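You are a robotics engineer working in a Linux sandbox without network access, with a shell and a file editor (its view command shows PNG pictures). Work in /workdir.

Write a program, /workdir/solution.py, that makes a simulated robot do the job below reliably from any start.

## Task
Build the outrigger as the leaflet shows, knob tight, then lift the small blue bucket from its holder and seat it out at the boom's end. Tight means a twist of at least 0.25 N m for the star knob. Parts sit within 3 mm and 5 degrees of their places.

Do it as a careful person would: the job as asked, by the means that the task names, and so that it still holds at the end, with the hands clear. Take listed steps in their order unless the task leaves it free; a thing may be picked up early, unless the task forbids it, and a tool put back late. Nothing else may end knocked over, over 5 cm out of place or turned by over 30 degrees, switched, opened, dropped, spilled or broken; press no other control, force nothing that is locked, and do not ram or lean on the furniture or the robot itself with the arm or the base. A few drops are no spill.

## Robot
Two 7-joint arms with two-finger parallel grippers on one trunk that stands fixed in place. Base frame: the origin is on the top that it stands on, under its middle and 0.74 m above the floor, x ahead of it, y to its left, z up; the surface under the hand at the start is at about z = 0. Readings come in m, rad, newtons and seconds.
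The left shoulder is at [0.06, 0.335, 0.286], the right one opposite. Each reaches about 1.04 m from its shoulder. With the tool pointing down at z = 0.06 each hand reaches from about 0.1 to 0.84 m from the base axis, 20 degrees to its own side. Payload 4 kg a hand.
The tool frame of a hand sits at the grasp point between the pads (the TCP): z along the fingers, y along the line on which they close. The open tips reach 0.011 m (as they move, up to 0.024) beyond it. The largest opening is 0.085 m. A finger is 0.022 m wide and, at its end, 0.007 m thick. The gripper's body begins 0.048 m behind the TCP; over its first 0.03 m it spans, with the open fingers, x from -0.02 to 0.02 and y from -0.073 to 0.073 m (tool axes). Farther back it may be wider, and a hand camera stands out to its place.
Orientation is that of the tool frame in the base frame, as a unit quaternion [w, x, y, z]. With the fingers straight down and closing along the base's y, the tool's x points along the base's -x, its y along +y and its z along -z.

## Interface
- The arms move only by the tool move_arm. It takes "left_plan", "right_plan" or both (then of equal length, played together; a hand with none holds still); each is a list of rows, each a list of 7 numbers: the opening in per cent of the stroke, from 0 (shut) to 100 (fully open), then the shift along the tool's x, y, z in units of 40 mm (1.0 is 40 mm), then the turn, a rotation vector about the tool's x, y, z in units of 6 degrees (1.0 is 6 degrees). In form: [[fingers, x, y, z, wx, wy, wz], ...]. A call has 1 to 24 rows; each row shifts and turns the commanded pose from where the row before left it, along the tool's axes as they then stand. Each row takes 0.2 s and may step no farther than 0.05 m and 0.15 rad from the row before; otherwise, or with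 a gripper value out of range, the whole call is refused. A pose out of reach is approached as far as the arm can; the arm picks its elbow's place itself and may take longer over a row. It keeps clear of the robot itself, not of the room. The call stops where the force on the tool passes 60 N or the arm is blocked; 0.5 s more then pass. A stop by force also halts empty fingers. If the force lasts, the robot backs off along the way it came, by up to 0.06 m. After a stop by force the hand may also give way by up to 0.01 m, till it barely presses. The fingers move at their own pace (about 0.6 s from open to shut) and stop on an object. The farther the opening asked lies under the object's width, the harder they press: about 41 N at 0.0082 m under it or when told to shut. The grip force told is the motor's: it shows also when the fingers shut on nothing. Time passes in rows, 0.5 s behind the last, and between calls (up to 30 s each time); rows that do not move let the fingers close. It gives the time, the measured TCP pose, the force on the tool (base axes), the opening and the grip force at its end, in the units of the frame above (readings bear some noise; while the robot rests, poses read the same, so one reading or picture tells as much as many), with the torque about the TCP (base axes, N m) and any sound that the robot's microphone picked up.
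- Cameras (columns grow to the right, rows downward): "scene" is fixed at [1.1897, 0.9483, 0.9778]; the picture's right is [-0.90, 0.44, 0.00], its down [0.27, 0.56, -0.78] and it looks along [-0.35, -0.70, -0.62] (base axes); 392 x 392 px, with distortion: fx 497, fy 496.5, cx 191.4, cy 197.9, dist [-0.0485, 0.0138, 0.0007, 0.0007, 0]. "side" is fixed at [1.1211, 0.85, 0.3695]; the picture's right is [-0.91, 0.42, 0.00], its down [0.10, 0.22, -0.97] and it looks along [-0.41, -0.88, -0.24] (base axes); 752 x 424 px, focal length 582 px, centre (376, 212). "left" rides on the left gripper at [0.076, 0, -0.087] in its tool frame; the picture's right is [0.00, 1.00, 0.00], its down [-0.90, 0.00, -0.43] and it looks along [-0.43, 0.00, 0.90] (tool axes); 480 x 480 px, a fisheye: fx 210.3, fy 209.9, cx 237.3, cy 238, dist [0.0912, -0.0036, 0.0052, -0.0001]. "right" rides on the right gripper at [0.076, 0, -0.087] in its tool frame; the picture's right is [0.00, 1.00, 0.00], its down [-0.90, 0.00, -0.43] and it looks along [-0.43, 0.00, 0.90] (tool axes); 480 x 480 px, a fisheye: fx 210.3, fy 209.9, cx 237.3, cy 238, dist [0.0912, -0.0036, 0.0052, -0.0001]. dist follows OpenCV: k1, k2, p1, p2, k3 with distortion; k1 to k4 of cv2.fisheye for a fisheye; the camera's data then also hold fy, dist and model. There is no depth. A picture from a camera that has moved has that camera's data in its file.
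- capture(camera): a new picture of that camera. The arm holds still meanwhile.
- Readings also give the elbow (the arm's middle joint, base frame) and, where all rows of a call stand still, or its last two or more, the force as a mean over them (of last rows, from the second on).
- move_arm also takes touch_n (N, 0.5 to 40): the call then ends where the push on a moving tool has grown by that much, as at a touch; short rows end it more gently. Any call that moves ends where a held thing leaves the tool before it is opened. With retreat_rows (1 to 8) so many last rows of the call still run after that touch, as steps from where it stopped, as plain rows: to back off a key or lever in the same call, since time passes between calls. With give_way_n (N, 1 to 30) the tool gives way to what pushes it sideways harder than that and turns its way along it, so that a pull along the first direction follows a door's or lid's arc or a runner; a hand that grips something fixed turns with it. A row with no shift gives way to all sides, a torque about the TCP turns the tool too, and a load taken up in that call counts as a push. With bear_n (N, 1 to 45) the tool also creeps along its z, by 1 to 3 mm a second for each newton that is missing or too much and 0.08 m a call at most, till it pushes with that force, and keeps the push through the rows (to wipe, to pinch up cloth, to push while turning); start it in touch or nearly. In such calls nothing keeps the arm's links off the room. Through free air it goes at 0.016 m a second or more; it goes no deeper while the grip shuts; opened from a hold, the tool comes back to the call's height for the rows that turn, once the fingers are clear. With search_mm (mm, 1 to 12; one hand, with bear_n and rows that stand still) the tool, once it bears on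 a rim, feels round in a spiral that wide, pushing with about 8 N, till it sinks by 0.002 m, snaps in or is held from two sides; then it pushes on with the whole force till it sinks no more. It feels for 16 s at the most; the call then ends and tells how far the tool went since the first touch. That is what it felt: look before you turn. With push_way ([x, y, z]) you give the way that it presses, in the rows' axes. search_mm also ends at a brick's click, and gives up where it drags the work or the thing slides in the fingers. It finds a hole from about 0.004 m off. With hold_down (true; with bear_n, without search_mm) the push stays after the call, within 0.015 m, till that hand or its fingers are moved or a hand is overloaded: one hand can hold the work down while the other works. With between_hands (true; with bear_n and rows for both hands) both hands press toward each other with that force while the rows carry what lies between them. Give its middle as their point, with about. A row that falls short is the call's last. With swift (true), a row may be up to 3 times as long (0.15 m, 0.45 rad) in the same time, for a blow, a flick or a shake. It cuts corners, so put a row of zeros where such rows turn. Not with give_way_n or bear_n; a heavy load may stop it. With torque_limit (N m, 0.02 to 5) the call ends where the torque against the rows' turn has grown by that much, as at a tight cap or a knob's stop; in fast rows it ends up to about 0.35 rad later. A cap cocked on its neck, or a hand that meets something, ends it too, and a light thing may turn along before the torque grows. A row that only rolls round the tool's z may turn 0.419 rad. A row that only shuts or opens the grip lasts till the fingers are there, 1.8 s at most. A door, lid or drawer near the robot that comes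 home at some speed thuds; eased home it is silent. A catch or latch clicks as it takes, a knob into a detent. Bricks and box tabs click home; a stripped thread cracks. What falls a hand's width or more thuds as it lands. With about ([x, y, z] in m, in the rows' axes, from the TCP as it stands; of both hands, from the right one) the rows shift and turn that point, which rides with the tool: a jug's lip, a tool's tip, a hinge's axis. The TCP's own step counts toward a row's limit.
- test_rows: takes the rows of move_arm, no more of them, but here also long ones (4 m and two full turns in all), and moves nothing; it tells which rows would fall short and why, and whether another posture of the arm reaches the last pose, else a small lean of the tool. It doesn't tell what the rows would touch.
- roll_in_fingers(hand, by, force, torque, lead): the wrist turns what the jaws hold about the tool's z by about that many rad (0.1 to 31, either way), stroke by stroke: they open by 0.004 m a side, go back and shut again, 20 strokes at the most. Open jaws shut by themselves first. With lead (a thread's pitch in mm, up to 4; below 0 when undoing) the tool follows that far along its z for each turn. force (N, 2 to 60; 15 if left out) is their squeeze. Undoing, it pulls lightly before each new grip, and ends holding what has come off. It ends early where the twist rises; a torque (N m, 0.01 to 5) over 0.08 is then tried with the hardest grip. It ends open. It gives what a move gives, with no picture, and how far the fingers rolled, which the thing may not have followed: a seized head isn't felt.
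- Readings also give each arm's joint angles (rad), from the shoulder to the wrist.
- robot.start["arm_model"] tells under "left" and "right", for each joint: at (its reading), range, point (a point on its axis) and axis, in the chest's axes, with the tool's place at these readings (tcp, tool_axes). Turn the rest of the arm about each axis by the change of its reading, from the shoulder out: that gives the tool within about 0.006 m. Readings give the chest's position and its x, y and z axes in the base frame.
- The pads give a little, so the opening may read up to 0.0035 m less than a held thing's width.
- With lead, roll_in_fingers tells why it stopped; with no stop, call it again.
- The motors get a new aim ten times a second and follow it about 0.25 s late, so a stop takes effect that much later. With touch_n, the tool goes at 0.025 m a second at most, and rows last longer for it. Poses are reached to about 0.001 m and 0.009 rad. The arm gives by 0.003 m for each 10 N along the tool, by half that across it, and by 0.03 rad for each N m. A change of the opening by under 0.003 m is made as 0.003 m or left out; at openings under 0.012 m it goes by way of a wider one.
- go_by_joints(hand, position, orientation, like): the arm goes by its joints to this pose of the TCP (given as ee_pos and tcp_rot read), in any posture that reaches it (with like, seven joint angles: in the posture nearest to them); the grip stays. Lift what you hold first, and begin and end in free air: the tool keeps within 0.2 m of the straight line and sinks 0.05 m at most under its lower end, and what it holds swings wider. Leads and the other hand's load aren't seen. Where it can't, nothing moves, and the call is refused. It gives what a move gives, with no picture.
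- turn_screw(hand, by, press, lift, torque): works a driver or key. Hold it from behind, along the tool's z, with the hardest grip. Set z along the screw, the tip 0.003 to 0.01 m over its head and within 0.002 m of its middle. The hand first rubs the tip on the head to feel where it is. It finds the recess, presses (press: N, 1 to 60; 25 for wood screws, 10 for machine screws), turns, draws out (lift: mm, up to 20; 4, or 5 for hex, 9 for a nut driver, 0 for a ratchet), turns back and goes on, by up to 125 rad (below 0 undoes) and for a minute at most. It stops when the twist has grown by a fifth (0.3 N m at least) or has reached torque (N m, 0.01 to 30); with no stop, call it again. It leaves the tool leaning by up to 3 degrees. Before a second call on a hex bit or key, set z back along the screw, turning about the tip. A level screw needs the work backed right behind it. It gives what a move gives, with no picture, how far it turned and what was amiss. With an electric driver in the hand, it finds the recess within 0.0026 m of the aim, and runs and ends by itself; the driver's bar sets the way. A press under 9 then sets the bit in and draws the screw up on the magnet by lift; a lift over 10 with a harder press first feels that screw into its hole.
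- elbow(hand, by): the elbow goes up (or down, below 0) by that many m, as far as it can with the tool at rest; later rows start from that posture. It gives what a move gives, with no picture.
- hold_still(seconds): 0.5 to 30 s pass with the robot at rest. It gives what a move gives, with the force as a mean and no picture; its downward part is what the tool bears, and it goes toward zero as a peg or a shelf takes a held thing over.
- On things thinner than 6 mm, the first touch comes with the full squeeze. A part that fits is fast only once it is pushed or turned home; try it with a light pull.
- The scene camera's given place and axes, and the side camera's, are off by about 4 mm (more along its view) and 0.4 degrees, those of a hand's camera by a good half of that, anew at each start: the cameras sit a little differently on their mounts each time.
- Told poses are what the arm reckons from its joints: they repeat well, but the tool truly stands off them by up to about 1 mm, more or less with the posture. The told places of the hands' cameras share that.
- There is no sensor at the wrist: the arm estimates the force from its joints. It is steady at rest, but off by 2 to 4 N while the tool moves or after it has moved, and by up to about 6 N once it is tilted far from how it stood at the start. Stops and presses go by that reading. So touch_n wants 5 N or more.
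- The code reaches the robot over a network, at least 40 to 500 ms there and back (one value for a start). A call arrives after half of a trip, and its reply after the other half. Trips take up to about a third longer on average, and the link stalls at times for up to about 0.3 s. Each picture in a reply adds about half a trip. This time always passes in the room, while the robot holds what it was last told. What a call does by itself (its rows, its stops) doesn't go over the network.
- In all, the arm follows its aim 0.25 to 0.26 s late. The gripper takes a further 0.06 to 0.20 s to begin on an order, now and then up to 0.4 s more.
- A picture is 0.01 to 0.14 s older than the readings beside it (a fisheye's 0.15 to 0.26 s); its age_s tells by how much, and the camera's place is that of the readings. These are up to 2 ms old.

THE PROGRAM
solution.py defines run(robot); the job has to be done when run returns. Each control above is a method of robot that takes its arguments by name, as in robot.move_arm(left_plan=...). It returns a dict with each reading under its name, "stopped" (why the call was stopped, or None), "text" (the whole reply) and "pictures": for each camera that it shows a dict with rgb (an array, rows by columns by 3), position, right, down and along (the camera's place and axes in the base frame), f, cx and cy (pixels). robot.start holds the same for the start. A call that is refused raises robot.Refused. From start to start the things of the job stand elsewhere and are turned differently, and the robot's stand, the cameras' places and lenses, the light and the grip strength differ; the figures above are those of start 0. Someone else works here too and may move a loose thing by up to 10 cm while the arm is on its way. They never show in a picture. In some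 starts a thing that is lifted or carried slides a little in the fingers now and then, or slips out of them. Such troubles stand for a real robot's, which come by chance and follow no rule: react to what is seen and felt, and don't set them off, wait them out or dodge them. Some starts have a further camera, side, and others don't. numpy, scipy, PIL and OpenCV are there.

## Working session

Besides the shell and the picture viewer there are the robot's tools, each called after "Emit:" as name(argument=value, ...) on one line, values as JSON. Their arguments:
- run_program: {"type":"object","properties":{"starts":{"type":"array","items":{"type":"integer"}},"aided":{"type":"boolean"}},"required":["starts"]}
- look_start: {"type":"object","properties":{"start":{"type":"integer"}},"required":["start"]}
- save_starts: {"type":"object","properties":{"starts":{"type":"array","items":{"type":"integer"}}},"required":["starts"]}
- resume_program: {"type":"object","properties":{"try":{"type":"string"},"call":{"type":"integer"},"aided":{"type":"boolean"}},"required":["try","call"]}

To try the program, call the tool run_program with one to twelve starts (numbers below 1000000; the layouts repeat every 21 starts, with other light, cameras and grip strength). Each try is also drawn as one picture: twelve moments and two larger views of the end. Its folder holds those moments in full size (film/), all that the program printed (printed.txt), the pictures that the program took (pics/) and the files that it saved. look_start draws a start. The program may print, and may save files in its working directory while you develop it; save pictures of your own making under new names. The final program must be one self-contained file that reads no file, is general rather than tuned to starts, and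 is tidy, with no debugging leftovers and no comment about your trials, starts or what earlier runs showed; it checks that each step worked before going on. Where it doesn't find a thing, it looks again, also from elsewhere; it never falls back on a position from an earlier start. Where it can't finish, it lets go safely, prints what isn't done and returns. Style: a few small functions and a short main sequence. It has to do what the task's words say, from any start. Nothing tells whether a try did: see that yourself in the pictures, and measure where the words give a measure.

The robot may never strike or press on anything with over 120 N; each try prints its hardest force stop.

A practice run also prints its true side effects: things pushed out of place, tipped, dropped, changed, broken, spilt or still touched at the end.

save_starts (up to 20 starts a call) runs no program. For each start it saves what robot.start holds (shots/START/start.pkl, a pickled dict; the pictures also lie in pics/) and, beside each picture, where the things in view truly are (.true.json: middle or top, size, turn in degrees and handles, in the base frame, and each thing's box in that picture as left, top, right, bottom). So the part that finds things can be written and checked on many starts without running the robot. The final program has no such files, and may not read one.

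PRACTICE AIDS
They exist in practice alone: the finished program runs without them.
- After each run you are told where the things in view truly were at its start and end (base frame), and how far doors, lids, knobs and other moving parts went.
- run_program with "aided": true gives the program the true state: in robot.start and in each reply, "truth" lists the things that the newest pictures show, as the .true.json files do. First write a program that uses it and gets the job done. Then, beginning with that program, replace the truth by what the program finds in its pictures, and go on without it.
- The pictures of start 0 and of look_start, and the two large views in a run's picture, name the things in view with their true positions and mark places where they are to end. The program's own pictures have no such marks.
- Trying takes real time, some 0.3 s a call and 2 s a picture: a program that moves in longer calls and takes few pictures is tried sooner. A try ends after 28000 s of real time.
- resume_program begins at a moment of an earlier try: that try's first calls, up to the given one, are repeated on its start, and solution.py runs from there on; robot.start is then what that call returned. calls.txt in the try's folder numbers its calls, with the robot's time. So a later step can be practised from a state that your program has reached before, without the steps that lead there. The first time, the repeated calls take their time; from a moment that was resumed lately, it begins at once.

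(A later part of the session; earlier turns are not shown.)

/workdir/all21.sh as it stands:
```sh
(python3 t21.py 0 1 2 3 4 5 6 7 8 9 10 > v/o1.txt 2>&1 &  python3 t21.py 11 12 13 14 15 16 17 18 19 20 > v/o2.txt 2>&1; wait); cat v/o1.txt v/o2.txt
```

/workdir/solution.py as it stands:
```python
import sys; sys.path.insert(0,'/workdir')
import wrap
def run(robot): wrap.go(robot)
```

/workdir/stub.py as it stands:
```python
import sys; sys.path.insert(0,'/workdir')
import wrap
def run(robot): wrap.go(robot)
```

```bash
cd /workdir && cp stub.py solution.py && (timeout 560 bash all21.sh 2>&1 | cut -c1-200 | tail -60)
```

```text
0 rise:r c0.8 | boom:r c1.8 t15 | settle:r c0.4 t0 r0 | knob:r c0.3 t10 | cros:l c0.0 | slee:l c0.0 | slee:l c0.3 t10 | slee:l c1.1 t20 | slee:r c1.4 t30 | buck:r c0.4 (4s, 1357 rows)
1 slee>TABLE:r c0.1 | rise:r c0.1 | boom:l c0.2 | settle:l c0.0 t0 r0 | knob:r c0.7 t20 | cros:r c0.0 | slee:l c0.0 | slee:l c0.0 | slee:l c0.0 | slee:r c1.8 t30 | buck:r c0.3 (6s, 1889 rows)
2 rise:l c0.0 | slee>TABLE:l c0.0 | boom:l c0.2 | settle:l c0.0 t0 r0 | knob:l c3.5 t50 | cros:r c0.0 | slee:r c0.0 | slee:l c0.0 | slee:l c0.0 | slee:l c0.7 t15 | buck:r c0.3 (5s, 1713 rows)
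3 rise:r c0.1 | boom>TABLE:r c6.3 t12 r7 | boom:r c0.5 | settle:r c0.4 t0 r0 | knob:r c0.6 t10 | slee>TABLE:l c0.0 | cros:l c0.0 | slee:l c0.0 | slee:l c0.0 | slee:l c0.3 t10 | slee:r c0.3 t10 | buck:
4 rise:r c0.1 | boom:r c1.0 t15 | settle:l c0.0 t0 r0 | knob:r c0.0 | cros:r c0.0 | slee:r c0.0 | slee:l c0.0 | slee:l c0.0 | slee:l c0.0 | buck:r c0.2 (5s, 1737 rows)
5 rise:l c0.1 | boom:r c0.7 | settle:l c0.1 t0 r0 | knob:r c0.5 t15 | cros:l c0.0 | slee:r c0.0 | slee:r c0.0 | slee:r c0.0 | slee:l c1.5 t30 | buck:l c1.3 t17 (5s, 1594 rows)
6 rise:r c0.4 t10 | boom>TABLE:r c4.9 r9 | boom:r c1.1 t10 | settle:r c0.4 t0 r0 | knob:r c0.7 t20 | slee>TABLE:l c0.0 | cros:l c0.0 | slee:l c0.0 | slee:r c0.0 | slee:l c0.3 t10 | slee>TABLE:r c1.6 |
7 rise:r c0.1 | slee>TABLE:l c0.0 | boom>TABLE:r c4.2 t17 r7 | boom:r c2.0 r3 | settle:r c0.4 t0 r0 | knob:r c0.8 | slee>TABLE:r c0.0 | cros:l c0.0 | slee:l c0.0 | slee:r c0.0 | slee:r c0.3 t10 | slee
8 slee>TABLE:r c0.1 | rise:r c0.1 | boom:r c0.4 | settle:r c0.2 t0 r0 | knob:r c0.0 | cros:r c0.0 | slee:r c0.0 | slee:r c0.0 | slee:r c0.4 t10 | slee:r c0.8 t20 | buck:r c0.4 (4s, 1498 rows)
9 slee>TABLE:r c0.0 | rise:l c0.0 | slee>TABLE:r c0.0 | boom:l c0.2 | settle:l c0.0 t0 r0 | knob:r c0.3 t10 | cros:r c0.0 | slee:l c0.0 | slee:l c0.0 | slee:r c0.0 | slee:l c0.0 | buck:r c0.2 (6s, 197
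10 rise:l c1.1 | boom:r c1.2 t15 | settle:l c0.6 t0 r0 | knob:l c1.2 t20 | slee>TABLE:r c0.7 | cros:r c0.2 | slee:r c0.0 | slee:r c0.0 | slee:r c0.1 | slee:l c0.3 t10 | buck:r c2.8 (5s, 1718 rows)
11 rise:l c0.0 | slee>TABLE:l c0.0 | boom:l c0.2 | settle:l c0.0 t0 r0 | knob:r c1.3 t20 | cros:r c0.0 | slee:r c0.0 | slee:r c0.0 | slee:r c0.0 | slee:r c0.3 t10 | buck:r c0.2 (4s, 1647 rows)
12 rise:l c0.0 | cros>TABLE:r c0.0 | boom:r c0.5 | settle:l c0.0 t0 r0 | knob:r c0.3 t10 | cros:r c0.0 | slee:r c0.0 | slee:r c0.0 | slee:l c0.0 | slee:r c1.0 t20 | buck:r c0.2 (5s, 1922 rows)
13 rise:r c0.8 | boom>TABLE:r c6.1 t17 r9 | boom:r c1.4 t15 | settle:r c0.4 t0 r0 | knob:r c0.0 | slee>TABLE:r c0.0 | cros:l c0.0 | slee:r c0.0 | slee:r c0.3 t10 | slee:l c0.0 | slee:r c0.6 t10 | buck
14 rise:l c0.0 | boom:l c1.5 t10 | settle:l c0.0 t0 r0 | knob:r c0.7 t20 | cros:r c0.0 | slee:l c0.0 | slee:l c0.0 | slee:r c0.3 | slee:r c0.3 t10 | buck:r c0.2 (4s, 1609 rows)
15 rise:l c0.2 | boom:r c0.8 | settle:l c0.8 t0 r0 | knob:l c0.0 | cros:r c0.9 t20 | slee:r c0.0 | slee:r c0.0 | slee:r c0.0 | slee:r c0.0 | buck:l c0.3 (4s, 1533 rows)
16 slee>TABLE:l c0.0 | rise:l c0.0 | cros>TABLE:r c0.0 | slee>TABLE:r c0.0 | boom:l c0.2 | settle:l c0.0 t0 r0 | knob:l c0.7 t20 | cros:r c0.0 | slee:l c0.0 | slee:l c0.0 | slee:l c0.0 | slee:l c0.0 |
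17 rise:r c0.1 | cros>TABLE:l c0.0 | boom>TABLE:r c4.4 t17 r9 | boom:r c0.5 | settle:r c0.4 t0 r0 | knob:r c0.3 t10 | cros:l c0.0 | slee:r c0.3 t10 | slee:l c0.3 t10 | slee:l c0.0 | slee:l c1.3 t30 | 
18 slee>TABLE:r c0.1 | rise:r c0.2 | slee>TABLE:r c0.3 | boom>TABLE:r c7.1 t17 r9 | boom:r c3.7 t15 r3 | settle:r c0.4 t0 r0 | knob:r c0.3 t10 | cros:l c0.0 | slee:r c0.0 | slee:l c0.3 t10 | slee:r c0
19 rise:l c0.0 | boom:l c0.2 | settle:l c0.0 t0 r0 | knob:r c0.3 t10 | cros:r c0.0 | slee:r c0.3 t10 | slee:l c0.5 t15 | slee:r c1.0 | slee:r c2.0 t30 | buck:r c0.3 (7s, 1639 rows)
20 rise:r c0.1 | RAKE 25 t35 gap3.5 | boom>TABLE:r c5.0 r9 | boom:l c0.8 t10 | settle:r c0.4 t0 r0 | knob:r c0.3 t10 | slee>TABLE:l c0.0 | cros:l c0.0 | slee:l c0.3 t10 | slee:l c0.3 t10 | slee:l c0.0
```

Emit:
run_program(starts=[1028,1015,1011,2057,2061,1021,1014,1025,1026,2036,2023,2031], aided=true)

```text
start 1028: the program ran to its end; ended at 759 s after 258 calls; force stops 0; side effects: none; picture: runs/038_start1028/film.png
truly, at the start (base frame, m): riser block middle [0.584, -0.025, 0.016], turned 2.0 degrees; boom middle [0.81, -0.165, 0.013], turned 96.0 degrees; carrier cross middle [0.485, 0.165, 0.024], turned -91.0 degrees; small bucket middle [0.613, -0.504, 0.082], turned 115.0 degrees; guide sleeve middle [0.543, -0.076, 0.029], turned 45.0 degrees; guide sleeve middle [0.699, 0.277, 0.029], turned 85.0 degrees; guide sleeve middle [0.612, 0.078, 0.029], turned 139.0 degrees; guide sleeve middle [0.714, 0.108, 0.029], turned 136.0 degrees; star knob middle [0.738, -0.131, 0.009], turned 98.0 degrees; outrigger leaflet middle [0.328, -0.224, 0.133], turned 77.0 degrees; small bucket handle middle [0.662, -0.48, 0.109], turned to -25.0 degrees (shut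 -25.0, open 205.0); calculator middle [0.31, 0.35, 0.01], turned 104.0 degrees; peg strip middle [0.78, 0.16, 0.013], turned 90.0 degrees; small bucket holder middle [0.613, -0.504, 0.03], turned 115.0 degrees
truly, at the end (base frame, m): riser block middle [0.605, -0.219, 0.028], turned 90.0 degrees; boom middle [0.605, -0.15, 0.057], turned 90.0 degrees; carrier cross middle [0.605, -0.014, 0.08], turned -90.0 degrees; small bucket middle [0.604, -0.015, 0.138], turned 90.0 degrees; guide sleeve middle [0.679, -0.014, 0.099], turned 55.0 degrees; guide sleeve middle [0.605, 0.06, 0.099], turned 35.0 degrees; guide sleeve middle [0.531, -0.015, 0.099], turned 79.0 degrees; guide sleeve middle [0.605, -0.088, 0.099], turned 116.0 degrees; star knob middle [0.605, -0.265, 0.065], turned 90.0 degrees; small bucket handle middle [0.658, -0.015, 0.165], turned to -25.0 degrees (shut -25.0, open 205.0); outrigger leaflet middle [0.328, -0.224, 0.133], turned 77.0 degrees; peg strip middle [0.78, 0.16, 0.013], turned 90.0 degrees
truly, parts that move: small bucket handle turns from -25 (shut) to 205 (open) degrees: -25 at the start, -25 to -25 on the way, -25 at the end; light switch rocker turns from -7 (shut) to 7 (open) degrees: 7 at the start, 7 to 7 on the way, 7 at the end
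Looking again: the knob is not where it was.
The outrigger is built, the knob is tight and the bucket is seated.

start 1015: the program ran to its end; ended at 650 s after 227 calls; force stops 0; side effects: none; picture: runs/038_start1015/film.png
truly, at the start (base frame, m): riser block middle [0.711, -0.28, 0.016], turned 80.0 degrees; boom middle [0.783, -0.136, 0.013], turned 90.0 degrees; carrier cross middle [0.585, 0.184, 0.024], turned 150.0 degrees; small bucket middle [0.622, -0.496, 0.082], turned 97.0 degrees; guide sleeve middle [0.551, -0.042, 0.029], turned 111.0 degrees; guide sleeve middle [0.713, -0.039, 0.029], turned -97.0 degrees; guide sleeve middle [0.591, 0.01, 0.029], turned 29.0 degrees; guide sleeve middle [0.511, -0.098, 0.029], turned 165.0 degrees; star knob middle [0.76, -0.455, 0.009], turned -86.0 degrees; outrigger leaflet middle [0.339, -0.24, 0.133], turned 82.0 degrees; calculator middle [0.31, 0.35, 0.01], turned 104.0 degrees; peg strip middle [0.78, 0.16, 0.013], turned 90.0 degrees
truly, at the end (base frame, m): riser block middle [0.606, -0.219, 0.028], turned 90.0 degrees; boom middle [0.605, -0.149, 0.056], turned 90.0 degrees; carrier cross middle [0.606, -0.014, 0.08], turned -179.0 degrees; small bucket middle [0.604, -0.015, 0.138], turned 91.0 degrees; guide sleeve middle [0.532, -0.015, 0.099], turned 112.0 degrees; guide sleeve middle [0.68, -0.013, 0.099], turned -36.0 degrees; guide sleeve middle [0.604, 0.059, 0.099], turned 31.0 degrees; guide sleeve middle [0.607, -0.088, 0.099], turned 154.0 degrees; star knob middle [0.605, -0.265, 0.065], turned -90.0 degrees; small bucket handle middle [0.658, -0.014, 0.165], turned to -25.0 degrees (shut -25.0, open 205.0); outrigger leaflet middle [0.339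, -0.24, 0.133], turned 82.0 degrees; peg strip middle [0.78, 0.16, 0.013], turned 90.0 degrees
truly, parts that move: small bucket handle turns from -25 (shut) to 205 (open) degrees: -25 at the start, -25 to -25 on the way, -25 at the end; light switch rocker turns from -7 (shut) to 7 (open) degrees: 7 at the start, 7 to 7 on the way, 7 at the end
The outrigger is built, the knob is tight and the bucket is seated.

start 1011: the program ran to its end; ended at 645 s after 208 calls; force stops 0; side effects: none; picture: runs/038_start1011/film.png
truly, at the start (base frame, m): riser block middle [0.697, -0.186, 0.016], turned 89.0 degrees; boom middle [0.805, -0.271, 0.013], turned -90.0 degrees; carrier cross middle [0.53, 0.248, 0.024], turned 109.0 degrees; small bucket middle [0.557, -0.474, 0.082], turned 87.0 degrees; guide sleeve middle [0.753, -0.27, 0.029], turned 175.0 degrees; guide sleeve middle [0.763, 0.174, 0.039], turned -42.0 degrees; guide sleeve middle [0.705, 0.296, 0.029], turned -45.0 degrees; guide sleeve middle [0.603, 0.081, 0.029], turned -117.0 degrees; star knob middle [0.787, -0.514, 0.009], turned 133.0 degrees; mug middle [0.31, -0.66, 0.048], turned -70.0 degrees; calculator middle [0.31, 0.35, 0.01], turned 104.0 degrees; light switch rocker middle [0.65, -0.785, 0.453], turned to 7.0 degrees (shut -7.0, open 7.0); small bucket handle middle [0.611, -0.477, 0.109], turned to -25.0 degrees (shut -25.0, open 205.0); outrigger leaflet middle [0.34, -0.253, 0.133], turned 88.0 degrees
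truly, at the end (base frame, m): riser block middle [0.605, -0.219, 0.028], turned 90.0 degrees; boom middle [0.605, -0.149, 0.056], turned 90.0 degrees; carrier cross middle [0.605, -0.015, 0.08], turned 90.0 degrees; small bucket middle [0.606, -0.014, 0.138], turned 89.0 degrees; guide sleeve middle [0.605, -0.088, 0.099], turned -174.0 degrees; guide sleeve middle [0.532, -0.014, 0.099], turned -72.0 degrees; guide sleeve middle [0.606, 0.059, 0.099], turned -75.0 degrees; guide sleeve middle [0.679, -0.015, 0.099], turned -136.0 degrees; star knob middle [0.605, -0.265, 0.065], turned 124.0 degrees; small bucket handle middle [0.66, -0.015, 0.165], turned to -25.0 degrees (shut -25.0, open 205.0); outrigger leaflet middle [0.34, -0.253, 0.133], turned 88.0 degrees; peg strip middle [0.773, 0.102, 0.013], turned 115.0 degrees; calculator middle [0.31, 0.35, 0.01], turned 104.0 degrees
truly, parts that move: light switch rocker turns from -7 (shut) to 7 (open) degrees: 7 at the start, 7 to 7 on the way, 7 at the end; small bucket handle turns from -25 (shut) to 205 (open) degrees: -25 at the start, -25 to -25 on the way, -25 at the end
The outrigger is built, the knob is tight and the bucket is seated.

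start 2057: the program ran to its end; ended at 881 s after 297 calls; force stops 0; side effects: none; picture: runs/038_start2057/film.png
truly, at the start (base frame, m): riser block middle [0.584, -0.025, 0.016], turned 2.0 degrees; boom middle [0.81, -0.165, 0.013], turned 96.0 degrees; carrier cross middle [0.485, 0.165, 0.024], turned -91.0 degrees; small bucket middle [0.613, -0.504, 0.082], turned 115.0 degrees; guide sleeve middle [0.543, -0.076, 0.029], turned 45.0 degrees; guide sleeve middle [0.699, 0.277, 0.029], turned 85.0 degrees; guide sleeve middle [0.612, 0.078, 0.029], turned 139.0 degrees; guide sleeve middle [0.714, 0.108, 0.029], turned 136.0 degrees; star knob middle [0.738, -0.131, 0.009], turned 98.0 degrees; outrigger leaflet middle [0.328, -0.224, 0.133], turned 77.0 degrees; calculator middle [0.31, 0.35, 0.01], turned 104.0 degrees; small bucket handle middle [0.662, -0.48, 0.109], turned to -25.0 degrees (shut -25.0, open 205.0); small bucket holder middle [0.613, -0.504, 0.03], turned 115.0 degrees; peg strip middle [0.78, 0.16, 0.013], turned 90.0 degrees
truly, at the end (base frame, m): riser block middle [0.605, -0.219, 0.028], turned 90.0 degrees; boom middle [0.604, -0.15, 0.056], turned 90.0 degrees; carrier cross middle [0.604, -0.015, 0.08], turned -89.0 degrees; small bucket middle [0.605, -0.016, 0.138], turned 91.0 degrees; guide sleeve middle [0.678, -0.014, 0.099], turned 55.0 degrees; guide sleeve middle [0.603, 0.059, 0.099], turned 54.0 degrees; guide sleeve middle [0.53, -0.017, 0.099], turned 82.0 degrees; guide sleeve middle [0.606, -0.089, 0.099], turned 117.0 degrees; star knob middle [0.605, -0.265, 0.065], turned 58.0 degrees; small bucket handle middle [0.66, -0.015, 0.165], turned to -25.0 degrees (shut -25.0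, open 205.0); outrigger leaflet middle [0.328, -0.224, 0.133], turned 77.0 degrees; calculator middle [0.31, 0.35, 0.01], turned 104.0 degrees; peg strip middle [0.78, 0.16, 0.013], turned 90.0 degrees
truly, parts that move: small bucket handle turns from -25 (shut) to 205 (open) degrees: -25 at the start, -25 to -25 on the way, -25 at the end; light switch rocker turns from -7 (shut) to 7 (open) degrees: 7 at the start, 7 to 7 on the way, 7 at the end
Looking again: the boom is not in the fingers.
Looking again: the held thing left the tool.
The outrigger is built, the knob is tight and the bucket is seated.

start 2061: the program ran to its end; ended at 635 s after 211 calls; force stops 0; side effects: none; picture: runs/038_start2061/film.png
truly, at the start (base frame, m): riser block middle [0.697, -0.186, 0.016], turned 89.0 degrees; boom middle [0.805, -0.271, 0.013], turned -90.0 degrees; carrier cross middle [0.53, 0.248, 0.024], turned 109.0 degrees; small bucket middle [0.557, -0.474, 0.082], turned 87.0 degrees; guide sleeve middle [0.753, -0.27, 0.029], turned 175.0 degrees; guide sleeve middle [0.763, 0.174, 0.039], turned -42.0 degrees; guide sleeve middle [0.705, 0.296, 0.029], turned -45.0 degrees; guide sleeve middle [0.603, 0.081, 0.029], turned -117.0 degrees; star knob middle [0.787, -0.514, 0.009], turned 133.0 degrees; mug middle [0.31, -0.66, 0.048], turned -70.0 degrees; outrigger leaflet middle [0.34, -0.253, 0.133], turned 88.0 degrees; calculator middle [0.31, 0.35, 0.01], turned 104.0 degrees; light switch rocker middle [0.65, -0.785, 0.453], turned to 7.0 degrees (shut -7.0, open 7.0); peg strip middle [0.773, 0.102, 0.013], turned 115.0 degrees; small bucket handle middle [0.611, -0.477, 0.109], turned to -25.0 degrees (shut -25.0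, open 205.0)
truly, at the end (base frame, m): riser block middle [0.605, -0.22, 0.028], turned 90.0 degrees; boom middle [0.605, -0.151, 0.056], turned 90.0 degrees; carrier cross middle [0.606, -0.016, 0.08], turned 89.0 degrees; small bucket middle [0.607, -0.015, 0.138], turned 91.0 degrees; guide sleeve middle [0.605, -0.09, 0.099], turned -175.0 degrees; guide sleeve middle [0.533, -0.014, 0.099], turned -73.0 degrees; guide sleeve middle [0.608, 0.058, 0.099], turned -77.0 degrees; guide sleeve middle [0.681, -0.017, 0.099], turned -138.0 degrees; star knob middle [0.605, -0.265, 0.065], turned 119.0 degrees; small bucket handle middle [0.661, -0.014, 0.165], turned to -25.0 degrees (shut -25.0, open 205.0); outrigger leaflet middle [0.34, -0.253, 0.133], turned 88.0 degrees; peg strip middle [0.773, 0.102, 0.013], turned 115.0 degrees; calculator middle [0.31, 0.35, 0.01], turned 104.0 degrees
truly, parts that move: light switch rocker turns from -7 (shut) to 7 (open) degrees: 7 at the start, 7 to 7 on the way, 7 at the end; small bucket handle turns from -25 (shut) to 205 (open) degrees: -25 at the start, -25 to -25 on the way, -25 at the end
The outrigger is built, the knob is tight and the bucket is seated.

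start 1021: the program ran to its end; ended at 3205 s after 1065 calls; force stops 0; side effects: none; picture: runs/038_start1021/film.png
truly, at the start (base frame, m): riser block middle [0.634, -0.075, 0.016], turned -40.0 degrees; boom middle [0.826, -0.167, 0.013], turned 86.0 degrees; carrier cross middle [0.613, 0.303, 0.024], turned -107.0 degrees; small bucket middle [0.717, -0.488, 0.082], turned 54.0 degrees; guide sleeve middle [0.744, -0.149, 0.029], turned 148.0 degrees; guide sleeve middle [0.743, -0.034, 0.029], turned -169.0 degrees; guide sleeve middle [0.51, 0.126, 0.029], turned 110.0 degrees; guide sleeve middle [0.611, 0.048, 0.029], turned 154.0 degrees; star knob middle [0.734, -0.285, 0.009], turned -52.0 degrees; outrigger leaflet middle [0.385, -0.213, 0.133], turned 103.0 degrees; calculator middle [0.31, 0.35, 0.01], turned 104.0 degrees
truly, at the end (base frame, m): riser block middle [0.514, -0.035, 0.016], turned -89.0 degrees; boom middle [0.826, -0.167, 0.013], turned 86.0 degrees; carrier cross middle [0.613, 0.303, 0.024], turned -107.0 degrees; small bucket middle [0.717, -0.488, 0.082], turned 54.0 degrees; guide sleeve middle [0.744, -0.149, 0.029], turned 148.0 degrees; guide sleeve middle [0.743, -0.034, 0.029], turned -169.0 degrees; guide sleeve middle [0.51, 0.126, 0.029], turned 110.0 degrees; guide sleeve middle [0.611, 0.048, 0.029], turned 154.0 degrees; star knob middle [0.734, -0.285, 0.009], turned -52.0 degrees; outrigger leaflet middle [0.385, -0.213, 0.133], turned 103.0 degrees; calculator middle [0.31, 0.35, 0.01], turned 104.0 degrees; peg strip middle [0.78, 0.16, 0.013], turned 90.0 degrees
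truly, parts that move: small bucket handle turns from -25 (shut) to 205 (open) degrees: -25 at the start, -25 to -25 on the way, -25 at the end; light switch rocker turns from -7 (shut) to 7 (open) degrees: 7 at the start, 7 to 7 on the way, 7 at the end
Looking again: the riser is not where it was.
Looking again: the riser did not go onto its seat.
Looking again: the riser did not go onto its seat.
Looking again: the riser did not go onto its seat.
Looking again: the riser did not go onto its seat.
Looking again: the riser is not where it was.
Looking again: the riser is not where it was.
Looking again: the riser did not go onto its seat.
Looking again: no riser was found.
Stopped: the riser did not go onto its seat. Not done: riser, boom, knob, cross, sleeve, sleeve, sleeve, sleeve, bucket.

start 1014: the program ran to its end; ended at 689 s after 237 calls; force stops 0; side effects: none; picture: runs/038_start1014/film.png
truly, at the start (base frame, m): riser block middle [0.732, -0.142, 0.016], turned 71.0 degrees; boom middle [0.817, -0.232, 0.013], turned 91.0 degrees; carrier cross middle [0.601, 0.186, 0.024], turned 51.0 degrees; small bucket middle [0.677, -0.428, 0.082], turned 92.0 degrees; guide sleeve middle [0.676, -0.262, 0.008], turned 63.0 degrees; guide sleeve middle [0.548, -0.037, 0.029], turned -43.0 degrees; guide sleeve middle [0.762, 0.26, 0.039], turned -37.0 degrees; guide sleeve middle [0.727, 0.349, 0.029], turned 134.0 degrees; star knob middle [0.834, -0.527, 0.009], turned 153.0 degrees; outrigger leaflet middle [0.408, -0.222, 0.133], turned 89.0 degrees; peg strip middle [0.771, 0.167, 0.013], turned 84.0 degrees
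truly, at the end (base frame, m): riser block middle [0.606, -0.22, 0.028], turned 90.0 degrees; boom middle [0.604, -0.15, 0.056], turned 90.0 degrees; carrier cross middle [0.604, -0.015, 0.08], turned 90.0 degrees; small bucket middle [0.605, -0.016, 0.138], turned 91.0 degrees; guide sleeve middle [0.678, -0.015, 0.099], turned 8.0 degrees; guide sleeve middle [0.53, -0.016, 0.099], turned -46.0 degrees; guide sleeve middle [0.604, -0.089, 0.099], turned -68.0 degrees; guide sleeve middle [0.604, 0.059, 0.099], turned 104.0 degrees; star knob middle [0.605, -0.265, 0.065], turned 143.0 degrees; small bucket handle middle [0.66, -0.015, 0.165], turned to -25.0 degrees (shut -25.0, open 205.0); outrigger leaflet middle [0.408, -0.222, 0.133], turned 89.0 degrees; peg strip middle [0.771, 0.167, 0.013], turned 84.0 degrees
truly, parts that move: small bucket handle turns from -25 (shut) to 205 (open) degrees: -25 at the start, -25 to -25 on the way, -25 at the end; light switch rocker turns from -7 (shut) to 7 (open) degrees: 7 at the start, 7 to 7 on the way, 7 at the end
The outrigger is built, the knob is tight and the bucket is seated.

start 1025: the program ran to its end; ended at 741 s after 248 calls; force stops 0; side effects: none; picture: runs/038_start1025/film.png
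truly, at the start (base frame, m): riser block middle [0.698, -0.269, 0.016], turned 80.0 degrees; boom middle [0.802, -0.221, 0.013], turned 86.0 degrees; carrier cross middle [0.649, 0.032, 0.024], turned -88.0 degrees; small bucket middle [0.592, -0.493, 0.082], turned 103.0 degrees; guide sleeve middle [0.725, -0.099, 0.029], turned 35.0 degrees; guide sleeve middle [0.809, -0.016, 0.029], turned 27.0 degrees; guide sleeve middle [0.571, 0.185, 0.029], turned 102.0 degrees; guide sleeve middle [0.649, 0.246, 0.029], turned 10.0 degrees; star knob middle [0.758, -0.489, 0.009], turned 5.0 degrees; outrigger leaflet middle [0.319, -0.247, 0.133], turned 103.0 degrees; small bucket handle middle [0.645, -0.481, 0.109], turned to -25.0 degrees (shut -25.0, open 205.0); small bucket holder middle [0.592, -0.493, 0.03], turned 103.0 degrees
truly, at the end (base frame, m): riser block middle [0.605, -0.22, 0.028], turned 90.0 degrees; boom middle [0.605, -0.151, 0.056], turned 90.0 degrees; carrier cross middle [0.605, -0.015, 0.08], turned -90.0 degrees; small bucket middle [0.605, -0.015, 0.138], turned 91.0 degrees; guide sleeve middle [0.679, -0.015, 0.099], turned 44.0 degrees; guide sleeve middle [0.606, -0.089, 0.099], turned 58.0 degrees; guide sleeve middle [0.531, -0.016, 0.099], turned 82.0 degrees; guide sleeve middle [0.605, 0.059, 0.099], turned -10.0 degrees; star knob middle [0.605, -0.265, 0.065], turned -26.0 degrees; small bucket handle middle [0.659, -0.014, 0.165], turned to -25.0 degrees (shut -25.0, open 205.0); outrigger leaflet middle [0.319, -0.247, 0.133], turned 103.0 degrees; calculator middle [0.31, 0.35, 0.01], turned 104.0 degrees; peg strip middle [0.78, 0.16, 0.013], turned 90.0 degrees
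truly, parts that move: small bucket handle turns from -25 (shut) to 205 (open) degrees: -25 at the start, -25 to -25 on the way, -25 at the end; light switch rocker turns from -7 (shut) to 7 (open) degrees: 7 at the start, 7 to 7 on the way, 7 at the end
Looking again: the held thing left the tool.
The outrigger is built, the knob is tight and the bucket is seated.

start 1026: the program ran to its end; ended at 824 s after 250 calls; force stops 0; side effects: none; picture: runs/038_start1026/film.png
truly, at the start (base frame, m): riser block middle [0.707, -0.232, 0.016], turned 94.0 degrees; boom middle [0.82, -0.14, 0.013], turned 91.0 degrees; carrier cross middle [0.62, 0.27, 0.024], turned -131.0 degrees; small bucket middle [0.557, -0.485, 0.082], turned 103.0 degrees; guide sleeve middle [0.597, -0.207, 0.041], turned -93.0 degrees; guide sleeve middle [0.792, 0.324, 0.029], turned 103.0 degrees; guide sleeve middle [0.629, -0.003, 0.029], turned 154.0 degrees; guide sleeve middle [0.757, -0.025, 0.029], turned 5.0 degrees; star knob middle [0.764, -0.444, 0.009], turned -125.0 degrees; outrigger leaflet middle [0.428, -0.144, 0.133], turned 82.0 degrees; small bucket handle middle [0.61, -0.473, 0.109], turned to -25.0 degrees (shut -25.0, open 205.0); small bucket holder middle [0.557, -0.485, 0.03], turned 103.0 degrees; calculator middle [0.31, 0.35, 0.01], turned 104.0 degrees; peg strip middle [0.78, 0.16, 0.013], turned 90.0 degrees
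truly, at the end (base frame, m): riser block middle [0.605, -0.22, 0.028], turned -90.0 degrees; boom middle [0.605, -0.15, 0.056], turned 90.0 degrees; carrier cross middle [0.606, -0.015, 0.08], turned -90.0 degrees; small bucket middle [0.606, -0.014, 0.138], turned 91.0 degrees; guide sleeve middle [0.532, -0.015, 0.099], turned -135.0 degrees; guide sleeve middle [0.606, -0.089, 0.099], turned 63.0 degrees; guide sleeve middle [0.606, 0.059, 0.099], turned 147.0 degrees; guide sleeve middle [0.68, -0.015, 0.099], turned 14.0 degrees; star knob middle [0.605, -0.265, 0.065], turned -137.0 degrees; small bucket handle middle [0.66, -0.013, 0.165], turned to -25.0 degrees (shut -25.0, open 205.0); outrigger leaflet middle [0.428, -0.144, 0.133], turned 82.0 degrees; calculator middle [0.31, 0.35, 0.01], turned 104.0 degrees; peg strip middle [0.78, 0.16, 0.013], turned 90.0 degrees
truly, parts that move: small bucket handle turns from -25 (shut) to 205 (open) degrees: -25 at the start, -25 to -25 on the way, -25 at the end; light switch rocker turns from -7 (shut) to 7 (open) degrees: 7 at the start, 7 to 7 on the way, 7 at the end
Looking again: the riser is not where it was.
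The outrigger is built, the knob is tight and the bucket is seated.

start 2036: the program ran to its end; ended at 718 s after 239 calls; force stops 0; side effects: none; picture: runs/038_start2036/film.png
truly, at the start (base frame, m): riser block middle [0.584, -0.025, 0.016], turned 2.0 degrees; boom middle [0.81, -0.165, 0.013], turned 96.0 degrees; carrier cross middle [0.485, 0.165, 0.024], turned -91.0 degrees; small bucket middle [0.613, -0.504, 0.082], turned 115.0 degrees; guide sleeve middle [0.543, -0.076, 0.029], turned 45.0 degrees; guide sleeve middle [0.699, 0.277, 0.029], turned 85.0 degrees; guide sleeve middle [0.612, 0.078, 0.029], turned 139.0 degrees; guide sleeve middle [0.714, 0.108, 0.029], turned 136.0 degrees; star knob middle [0.738, -0.131, 0.009], turned 98.0 degrees; outrigger leaflet middle [0.328, -0.224, 0.133], turned 77.0 degrees; small bucket handle middle [0.662, -0.48, 0.109], turned to -25.0 degrees (shut -25.0, open 205.0); small bucket holder middle [0.613, -0.504, 0.03], turned 115.0 degrees; calculator middle [0.31, 0.35, 0.01], turned 104.0 degrees
truly, at the end (base frame, m): riser block middle [0.605, -0.22, 0.028], turned 90.0 degrees; boom middle [0.605, -0.15, 0.056], turned 90.0 degrees; carrier cross middle [0.606, -0.015, 0.08], turned -90.0 degrees; small bucket middle [0.607, -0.016, 0.138], turned 88.0 degrees; guide sleeve middle [0.606, 0.059, 0.099], turned 54.0 degrees; guide sleeve middle [0.532, -0.015, 0.099], turned 77.0 degrees; guide sleeve middle [0.606, -0.089, 0.099], turned 139.0 degrees; guide sleeve middle [0.68, -0.015, 0.099], turned 125.0 degrees; star knob middle [0.605, -0.265, 0.065], turned 47.0 degrees; small bucket handle middle [0.662, -0.017, 0.165], turned to -25.0 degrees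 (shut -25.0, open 205.0); outrigger leaflet middle [0.328, -0.224, 0.133], turned 77.0 degrees; peg strip middle [0.78, 0.16, 0.013], turned 90.0 degrees
truly, parts that move: small bucket handle turns from -25 (shut) to 205 (open) degrees: -25 at the start, -25 to -25 on the way, -25 at the end; light switch rocker turns from -7 (shut) to 7 (open) degrees: 7 at the start, 7 to 7 on the way, 7 at the end
The outrigger is built, the knob is tight and the bucket is seated.

start 2023: the program ran to its end; ended at 905 s after 320 calls; force stops 0; side effects: none; picture: runs/038_start2023/film.png
truly, at the start (base frame, m): riser block middle [0.711, -0.28, 0.016], turned 80.0 degrees; boom middle [0.783, -0.136, 0.013], turned 90.0 degrees; carrier cross middle [0.585, 0.184, 0.024], turned 150.0 degrees; small bucket middle [0.622, -0.496, 0.082], turned 97.0 degrees; guide sleeve middle [0.551, -0.042, 0.029], turned 111.0 degrees; guide sleeve middle [0.713, -0.039, 0.029], turned -97.0 degrees; guide sleeve middle [0.591, 0.01, 0.029], turned 29.0 degrees; guide sleeve middle [0.511, -0.098, 0.029], turned 165.0 degrees; star knob middle [0.76, -0.455, 0.009], turned -86.0 degrees; outrigger leaflet middle [0.339, -0.24, 0.133], turned 82.0 degrees; small bucket handle middle [0.676, -0.489, 0.109], turned to -25.0 degrees (shut -25.0, open 205.0); small bucket holder middle [0.622, -0.496, 0.03], turned 97.0 degrees; calculator middle [0.31, 0.35, 0.01], turned 104.0 degrees
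truly, at the end (base frame, m): riser block middle [0.605, -0.219, 0.028], turned 90.0 degrees; boom middle [0.605, -0.149, 0.056], turned 90.0 degrees; carrier cross middle [0.604, -0.014, 0.08], turned -180.0 degrees; small bucket middle [0.606, -0.015, 0.138], turned 91.0 degrees; guide sleeve middle [0.531, -0.015, 0.099], turned 111.0 degrees; guide sleeve middle [0.679, -0.014, 0.099], turned 85.0 degrees; guide sleeve middle [0.604, 0.06, 0.099], turned 28.0 degrees; guide sleeve middle [0.604, -0.088, 0.099], turned 156.0 degrees; star knob middle [0.605, -0.265, 0.065], turned -101.0 degrees; small bucket handle middle [0.66, -0.014, 0.165], turned to -25.0 degrees (shut -25.0, open 205.0); outrigger leaflet middle [0.339, -0.24, 0.133], turned 82.0 degrees; calculator middle [0.31, 0.35, 0.01], turned 104.0 degrees; peg strip middle [0.78, 0.16, 0.013], turned 90.0 degrees
truly, parts that move: small bucket handle turns from -25 (shut) to 205 (open) degrees: -25 at the start, -25 to -25 on the way, -25 at the end; light switch rocker turns from -7 (shut) to 7 (open) degrees: 7 at the start, 7 to 7 on the way, 7 at the end
Looking again: the held thing left the tool.
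Looking again: the held thing left the tool.
Looking again: the sleeve is not on its seat.
The outrigger is built, the knob is tight and the bucket is seated.

start 2031: the program ran to its end; ended at 604 s after 187 calls; force stops 0; side effects: none; picture: runs/038_start2031/film.png
truly, at the start (base frame, m): riser block middle [0.544, -0.163, 0.016], turned -92.0 degrees; boom middle [0.396, -0.378, 0.013], turned 1.0 degrees; carrier cross middle [0.837, -0.115, 0.024], turned 97.0 degrees; small bucket middle [0.107, -0.181, 0.082], turned 2.0 degrees; guide sleeve middle [0.679, -0.21, 0.029], turned 170.0 degrees; guide sleeve middle [0.436, -0.259, 0.029], turned -32.0 degrees; guide sleeve middle [0.671, -0.123, 0.029], turned 82.0 degrees; guide sleeve middle [0.721, -0.388, 0.029], turned -156.0 degrees; star knob middle [0.366, -0.234, 0.009], turned 156.0 degrees; outrigger leaflet middle [0.466, 0.098, 0.133], turned 16.0 degrees; peg strip middle [0.71, -0.33, 0.013], turned 0.0 degrees
truly, at the end (base frame, m): riser block middle [0.33, -0.155, 0.028], turned 0.0 degrees; boom middle [0.4, -0.155, 0.056], turned 0.0 degrees; carrier cross middle [0.536, -0.155, 0.08], turned -180.0 degrees; small bucket middle [0.536, -0.155, 0.138], turned 5.0 degrees; guide sleeve middle [0.536, -0.229, 0.099], turned 171.0 degrees; guide sleeve middle [0.535, -0.081, 0.099], turned -11.0 degrees; guide sleeve middle [0.462, -0.155, 0.099], turned 83.0 degrees; guide sleeve middle [0.61, -0.155, 0.099], turned -135.0 degrees; star knob middle [0.285, -0.155, 0.065], turned 135.0 degrees; small bucket handle middle [0.54, -0.209, 0.165], turned to -25.0 degrees (shut -25.0, open 205.0); outrigger leaflet middle [0.466, 0.098, 0.133],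 turned 16.0 degrees; peg strip middle [0.71, -0.33, 0.013], turned 0.0 degrees
truly, parts that move: small bucket handle turns from -25 (shut) to 205 (open) degrees: -25 at the start, -25 to -25 on the way, -25 at the end; light switch rocker turns from -7 (shut) to 7 (open) degrees: 7 at the start, 7 to 7 on the way, 7 at the end
The outrigger is built, the knob is tight and the bucket is seated.
```

```bash
cd /workdir && head -70 runs/038_start1021/log.txt | cut -c1-260
```

```text
find_plate [ 605.35 -214.44    0.01   -0.      0.     89.82] [4.6s]
  #1 t6 move_arm {'right_plan': 18} p[ 548.2 -284.5  328.7] F[-1.1  2.3  1.5] w85.2  
  #2 t10 move_arm {'right_plan': 18} p[ 615.3 -422.8  319.8] F[-0.7  3.  -0.9] w85.2  
  #4 t13 move_arm {'right_plan': 12} p[ 637.  -191.1  319.9] F[ 0.2 -0.3 -0.1] w85.2  
  #6 t17 move_arm {'left_plan': 15} p[490.3  93.8 342.5] F[0.1 0.9 1.3] w85.2  
  #7 t20 move_arm {'left_plan': 15} p[602.3  93.5 320.6] F[-0.9 -0.6 -0.2] w85.2  
  #9 t24 move_arm {'left_plan': 11} p[536.8 274.2 320. ] F[-0.2  0.7 -1. ] w85.2  
  #11 t27 move_arm {'right_plan': 13} p[ 407.7 -102.7  319.5] F[0.6 0.4 0.4] w85.2  
  #13 t34 move_arm {'right_plan': 16} p[ 669.1 -292.   183.2] F[-0.8  3.9  0.4] w85.2  
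refit[1] knob share 0.67 moved [-1.7  1.   0.   0.   0.   5.9] at [ -65.9 -129.5   -0.     0.    -0.   -82.4] ERR [-1.4 -3.3  0. ]
  #15 t38 move_arm {'right_plan': 9} p[ 734.5 -187.8  190.4] F[-1.1  0.2  0.5] w85.2  
refit[2] boom share 0.82 moved [-2.6  0.5  0.  -0.   0.  -0.2] at [  50.7 -222.8   -0.    -0.    -0.    -3.2] ERR [-2.7 -4.6 -0.5]
  #17 t42 move_arm {'right_plan': 11} p[ 574.5 -101.8  197.2] F[0.2 1.8 0.8] w85.2  
refit[3] riser share 0.66 moved [-0.8  2.2  0.  -0.  -0.   1.4] at [145.8 -30.3  -0.   -0.    0.   50.2] ERR [ 0.3 -4.   0. ]
  #19 t45 move_arm {'right_plan': 12} p[461.1  75.4 222.7] F[ 0.1 -1.1  2. ] w85.2  
refit[4] sleeve share 0.94 moved [ 3.8  2.   0.  -0.   0.  -0. ] at [348.4  93.6  -0.    0.   -0.  -90.3] ERR [ 1.9 -3.9 -0. ]
  #21 t49 move_arm {'right_plan': 13} p[681.7 -61.3 222.5] F[-2.3  1.3  1. ] w85.2  
refit[5] sleeve share 0.90 moved [-0.2 -2.   0.   0.  -0.  -0. ] at [ 185.9 -140.2   -0.     0.    -0.   -89.1] ERR [-0.5 -4.8  0. ]
  #23 t53 move_arm {'right_plan': 14} p[ 534.3 -453.2  198. ] F[-0.7  1.7  0.2] w85.2  
  #24 t57 move_arm {'right_plan': 13} p[ 312.1 -567.5  179.8] F[0.4 1.2 0.2] w85.2  
refit[6] sleeve share 0.08 moved [-0.  -2.1  0.8  1.4 -0.   0. ] at [-481.7  350.3    7.9   45.7   81.3  -45.7] ERR [-538.   461.8  -21.1]
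  #26 t59 move_arm {'right_plan': 7} p[ 302.9 -581.   223.5] F[0.  1.5 1.4] w85.2  
refit[7] sleeve share 0.05 moved [ 2.8  3.6 -0.  -0.  -0.   0. ] at [-472.   341.7   -0.     0.    -0.   -90.1] ERR [-543.4  478.    -0. ]
  #28 t62 move_arm {'right_plan': 7} p[ 326.4 -553.5  181.1] F[-1.3  0.8  1.2] w85.2  
refit[8] sleeve share 0.27 moved [ 0.  -4.4  6.2  2.5  0.   0. ] at [-468.   324.3    7.9   44.5   81.8  -44.5] ERR [-523.7  436.2  -21.1]
  #30 t64 move_arm {'right_plan': 7} p[ 328.1 -553.1  223.3] F[-0.8  1.  -0.1] w85.2  
refit[9] sleeve share 0.17 moved [ 3.6  2.5  0.  -0.   0.  -0. ] at [-449.1  303.    -0.     0.    -0.   -90.1] ERR [-520.5  439.3   -0. ]
  #32 t66 move_arm {'right_plan': 6} p[ 316.6 -564.9  222.6] F[0.4 1.  0.7] w85.2  
refit[10] sleeve share 0.10 moved [-0.9 -1.3  0.   0.  -0.  -0. ] at [-463.3  324.3   -0.     0.    -0.   -90.1] ERR [-534.7  460.6   -0. ]
  #34 t72 move_arm {'right_plan': 24} p[ 675.8 -169.3  220.3] F[-0.8  1.1 -0.1] w85.2  
refit[11] sleeve share 1.00 moved [ 4.3  2.1  0.  -0.   0.  -0. ] at [  70.4 -141.1   -0.     0.    -0.   -90.2] ERR [-1.  -4.8 -0. ]
  #36 t77 move_arm {'right_plan': 20} p[ 394.2 -449.3  319.7] F[-0.4  1.5 -0.3] w85.2  
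  #38 t81 move_arm {'right_plan': 17} p[ 738.8 -323.2  200.6] F[-1.3  2.5  0.3] w85.2  
  #40 t84 move_arm {'right_plan': 12} p[704.9 -97.4 199.3] F[-0.4 -0.8 -0.9] w85.2  
  #42 t88 move_arm {'right_plan': 13} p[ 590.6 -187.3  380.2] F[ 0.2  2.7 -1.2] w85.2  
  #43 t91 move_arm {'left_plan': 12} p[737.6 239.4 198.9] F[ 0.4 -0.9 -0.9] w85.2  
  #45 t96 move_arm {'left_plan': 21} p[535.1 604.9 379.5] F[ 0.9 -0.7  0.1] w85.2  
  #46 t100 move_arm {'right_plan': 17} p[367.9 121.9 322.2] F[1.2 0.9 0. ] w85.2  
  #48 t103 move_arm {'right_plan': 12} p[498.6 -56.9 239.1] F[-0.6  1.5  0.7] w85.2  
  #50 t110 move_arm {'right_plan': 14} p[ 668.8 -294.   183.4] F[-1.1  2.2  0.7] w85.2  
refit[12] knob share 0.67 moved [-1.   3.5  0.  -0.   0.  -5. ] at [ -65.  -131.7   -0.     0.    -0.   -80.5] ERR [-1.3 -3.7  0. ]
  #52 t115 move_arm {'right_plan': 12} p[558. -95. 197.] F[ 0.2  1.1 -0.9] w85.2  
refit[13] riser share 0.57 moved [ 0.  -3.8  0.   0.  -0.   0.1] at [159.8 -18.9  -0.   -0.   -0.   49.9] ERR [13.  10.2  0. ]
  #54 t117 move_arm {'right_plan': 6} p[ 573.3 -105.4  196.6] F[-1.4  2.3  1.1] w85.2  
refit[14] riser share 0.70 moved [ 1.7 -3.   0.   0.  -0.   0.2] at [148.  -32.8   0.    0.   -0.   49.9] ERR [ 1.2 -3.6  0.1]
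  #56 t121 move_arm {'right_plan': 12} p[461.9  80.1 223.4] F[0.2 0.4 0.1] w85.2  
refit[15] sleeve share 0.98 moved [ 1.8 -1.9  0.   0.   0.  -0. ] at [350.5  90.   -0.   -0.   -0.  -90.3] ERR [ 2.  -3.8  0. ]
  #58 t124 move_arm {'right_plan': 13} p[681.9 -60.  222.9] F[-0.7  1.6  0.8] w85.2  
refit[16] sleeve share 0.96 moved [ 1.5 -1.7  0.   0.   0.  -0. ] at [ 186.8 -142.9   -0.     0.    -0.   -89.5] ERR [-0.4 -4.5  0. ]
  #60 t127 move_arm {'right_plan': 10} p[555.1   8.2 223.1] F[1.  1.1 0.1] w85.2  
refit[17] sleeve share 0.96 moved [ 3.2  0.2  0.  -0.   0.  -0. ] at [269.9 -11.1  -0.    0.   -0.  -89.8] ERR [-0.  -4.3  0. ]
  #62 t130 move_arm {'right_plan': 12} p[ 682.5 -169.8  223. ] F[-1.   2.2 -0.3] w85.2  
refit[18] sleeve share 0.98 moved [ 0.1  2.6  0.  -0.   0.  -0. ] at [  71.2 -143.2   -0.    -0.    -0.   -90.9] ERR [-1.  -4.5 -0. ]
survey 11 views; plate [ 605.65 -221.99    0.03   -0.      0.     90.3 ]; plate* [0, 0, 0, 0]; strip [381, -177, 0, 0]; cross [525, -11, 0, -17]; knob [-65, -132, 0, -80]; boom [52, -228, 0, -3]; riser [148, -33, 0, 50]; sleeve [350, 90, 0, -90]; sleeve [187, 
plan_step riser right cost 0.8 pick [ 25.99   0.62   0.03 114.18  -0.     0.  ] place [13.7   0.56  0.04 76.6   0.    0.  ] [0.1s]
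  #64 t134 move_arm {'right_plan': 14} p[643.6 -96.2 170. ] F[-1.   0.4  0. ] w54.0  
  #65 t137 move_arm {'right_plan': 13} p[618.  -56.9  80.1] F[-0.4  0.1  2.5] w54.0  
refit[19] riser share 0.43 moved [ 0.1 -0.2  0.  -0.   0.  -0.1] at [148.2 -32.8   0.    0.   -0.   49.8] ERR [ 1.4 -3.6  0.1]
fit_part TROUBLE the riser is not where it was
  #67 t141 move_arm {'right_plan': 14} p[618.3 -56.9 199.4] F[-1.7  1.5 -2. ] w54.3  
  #68 t144 move_arm {'right_plan': 13} p[ 580.  -164.9  209.3] F[-1.3  0.6  0.5] w54.3  
  #69 t147 move_arm {'right_plan': 13} p[ 537.2 -235.6  209. ] F[-0.2  1.1  0.5] w54.3  
refit[20] riser share 0.16 moved [ 1.3 -5.1 -0.   0.   0.  -0.3] at [ 1.3 -5.1 12.   0.   0.  -0.3] ERR [-145.5   24.    12. ]
  #71 t151 move_arm {'right_plan': 15} p[ 619.2 -428.8  320.6] F[-0.2  2.8  0.3] w54.0  
  #73 t154 move_arm {'right_plan': 12} p[ 638.4 -197.7  319. ] F[-2.  -1.1 -0.1] w54.0  
  #75 t160 move_arm {'left_plan': 21} p[599.9  87.1 319.5] F[-1.1 -2.8  0.7] w85.2  
  #77 t162 move_arm {'left_plan': 11} p[534.7 268.2 319.2] F[-0.5 -2.1 -0.9] w85.2  
  #79 t166 move_arm {'right_plan': 13} p[ 405.5 -109.9  320. ] F[0.6 0.8 0.3] w54.0  
  #81 t172 move_arm {'right_plan': 16} p[ 667.  -290.7  183. ] F[-1.5  1.8  1. ] w54.0  
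refit[21] knob share 0.50 moved [ 0.4 -0.5  0.  -0.   0.   3.6] at [ -65.9 -129.8   -0.     0.    -0.   -46. ] ERR [-1.5 -3.8  0. ]
```

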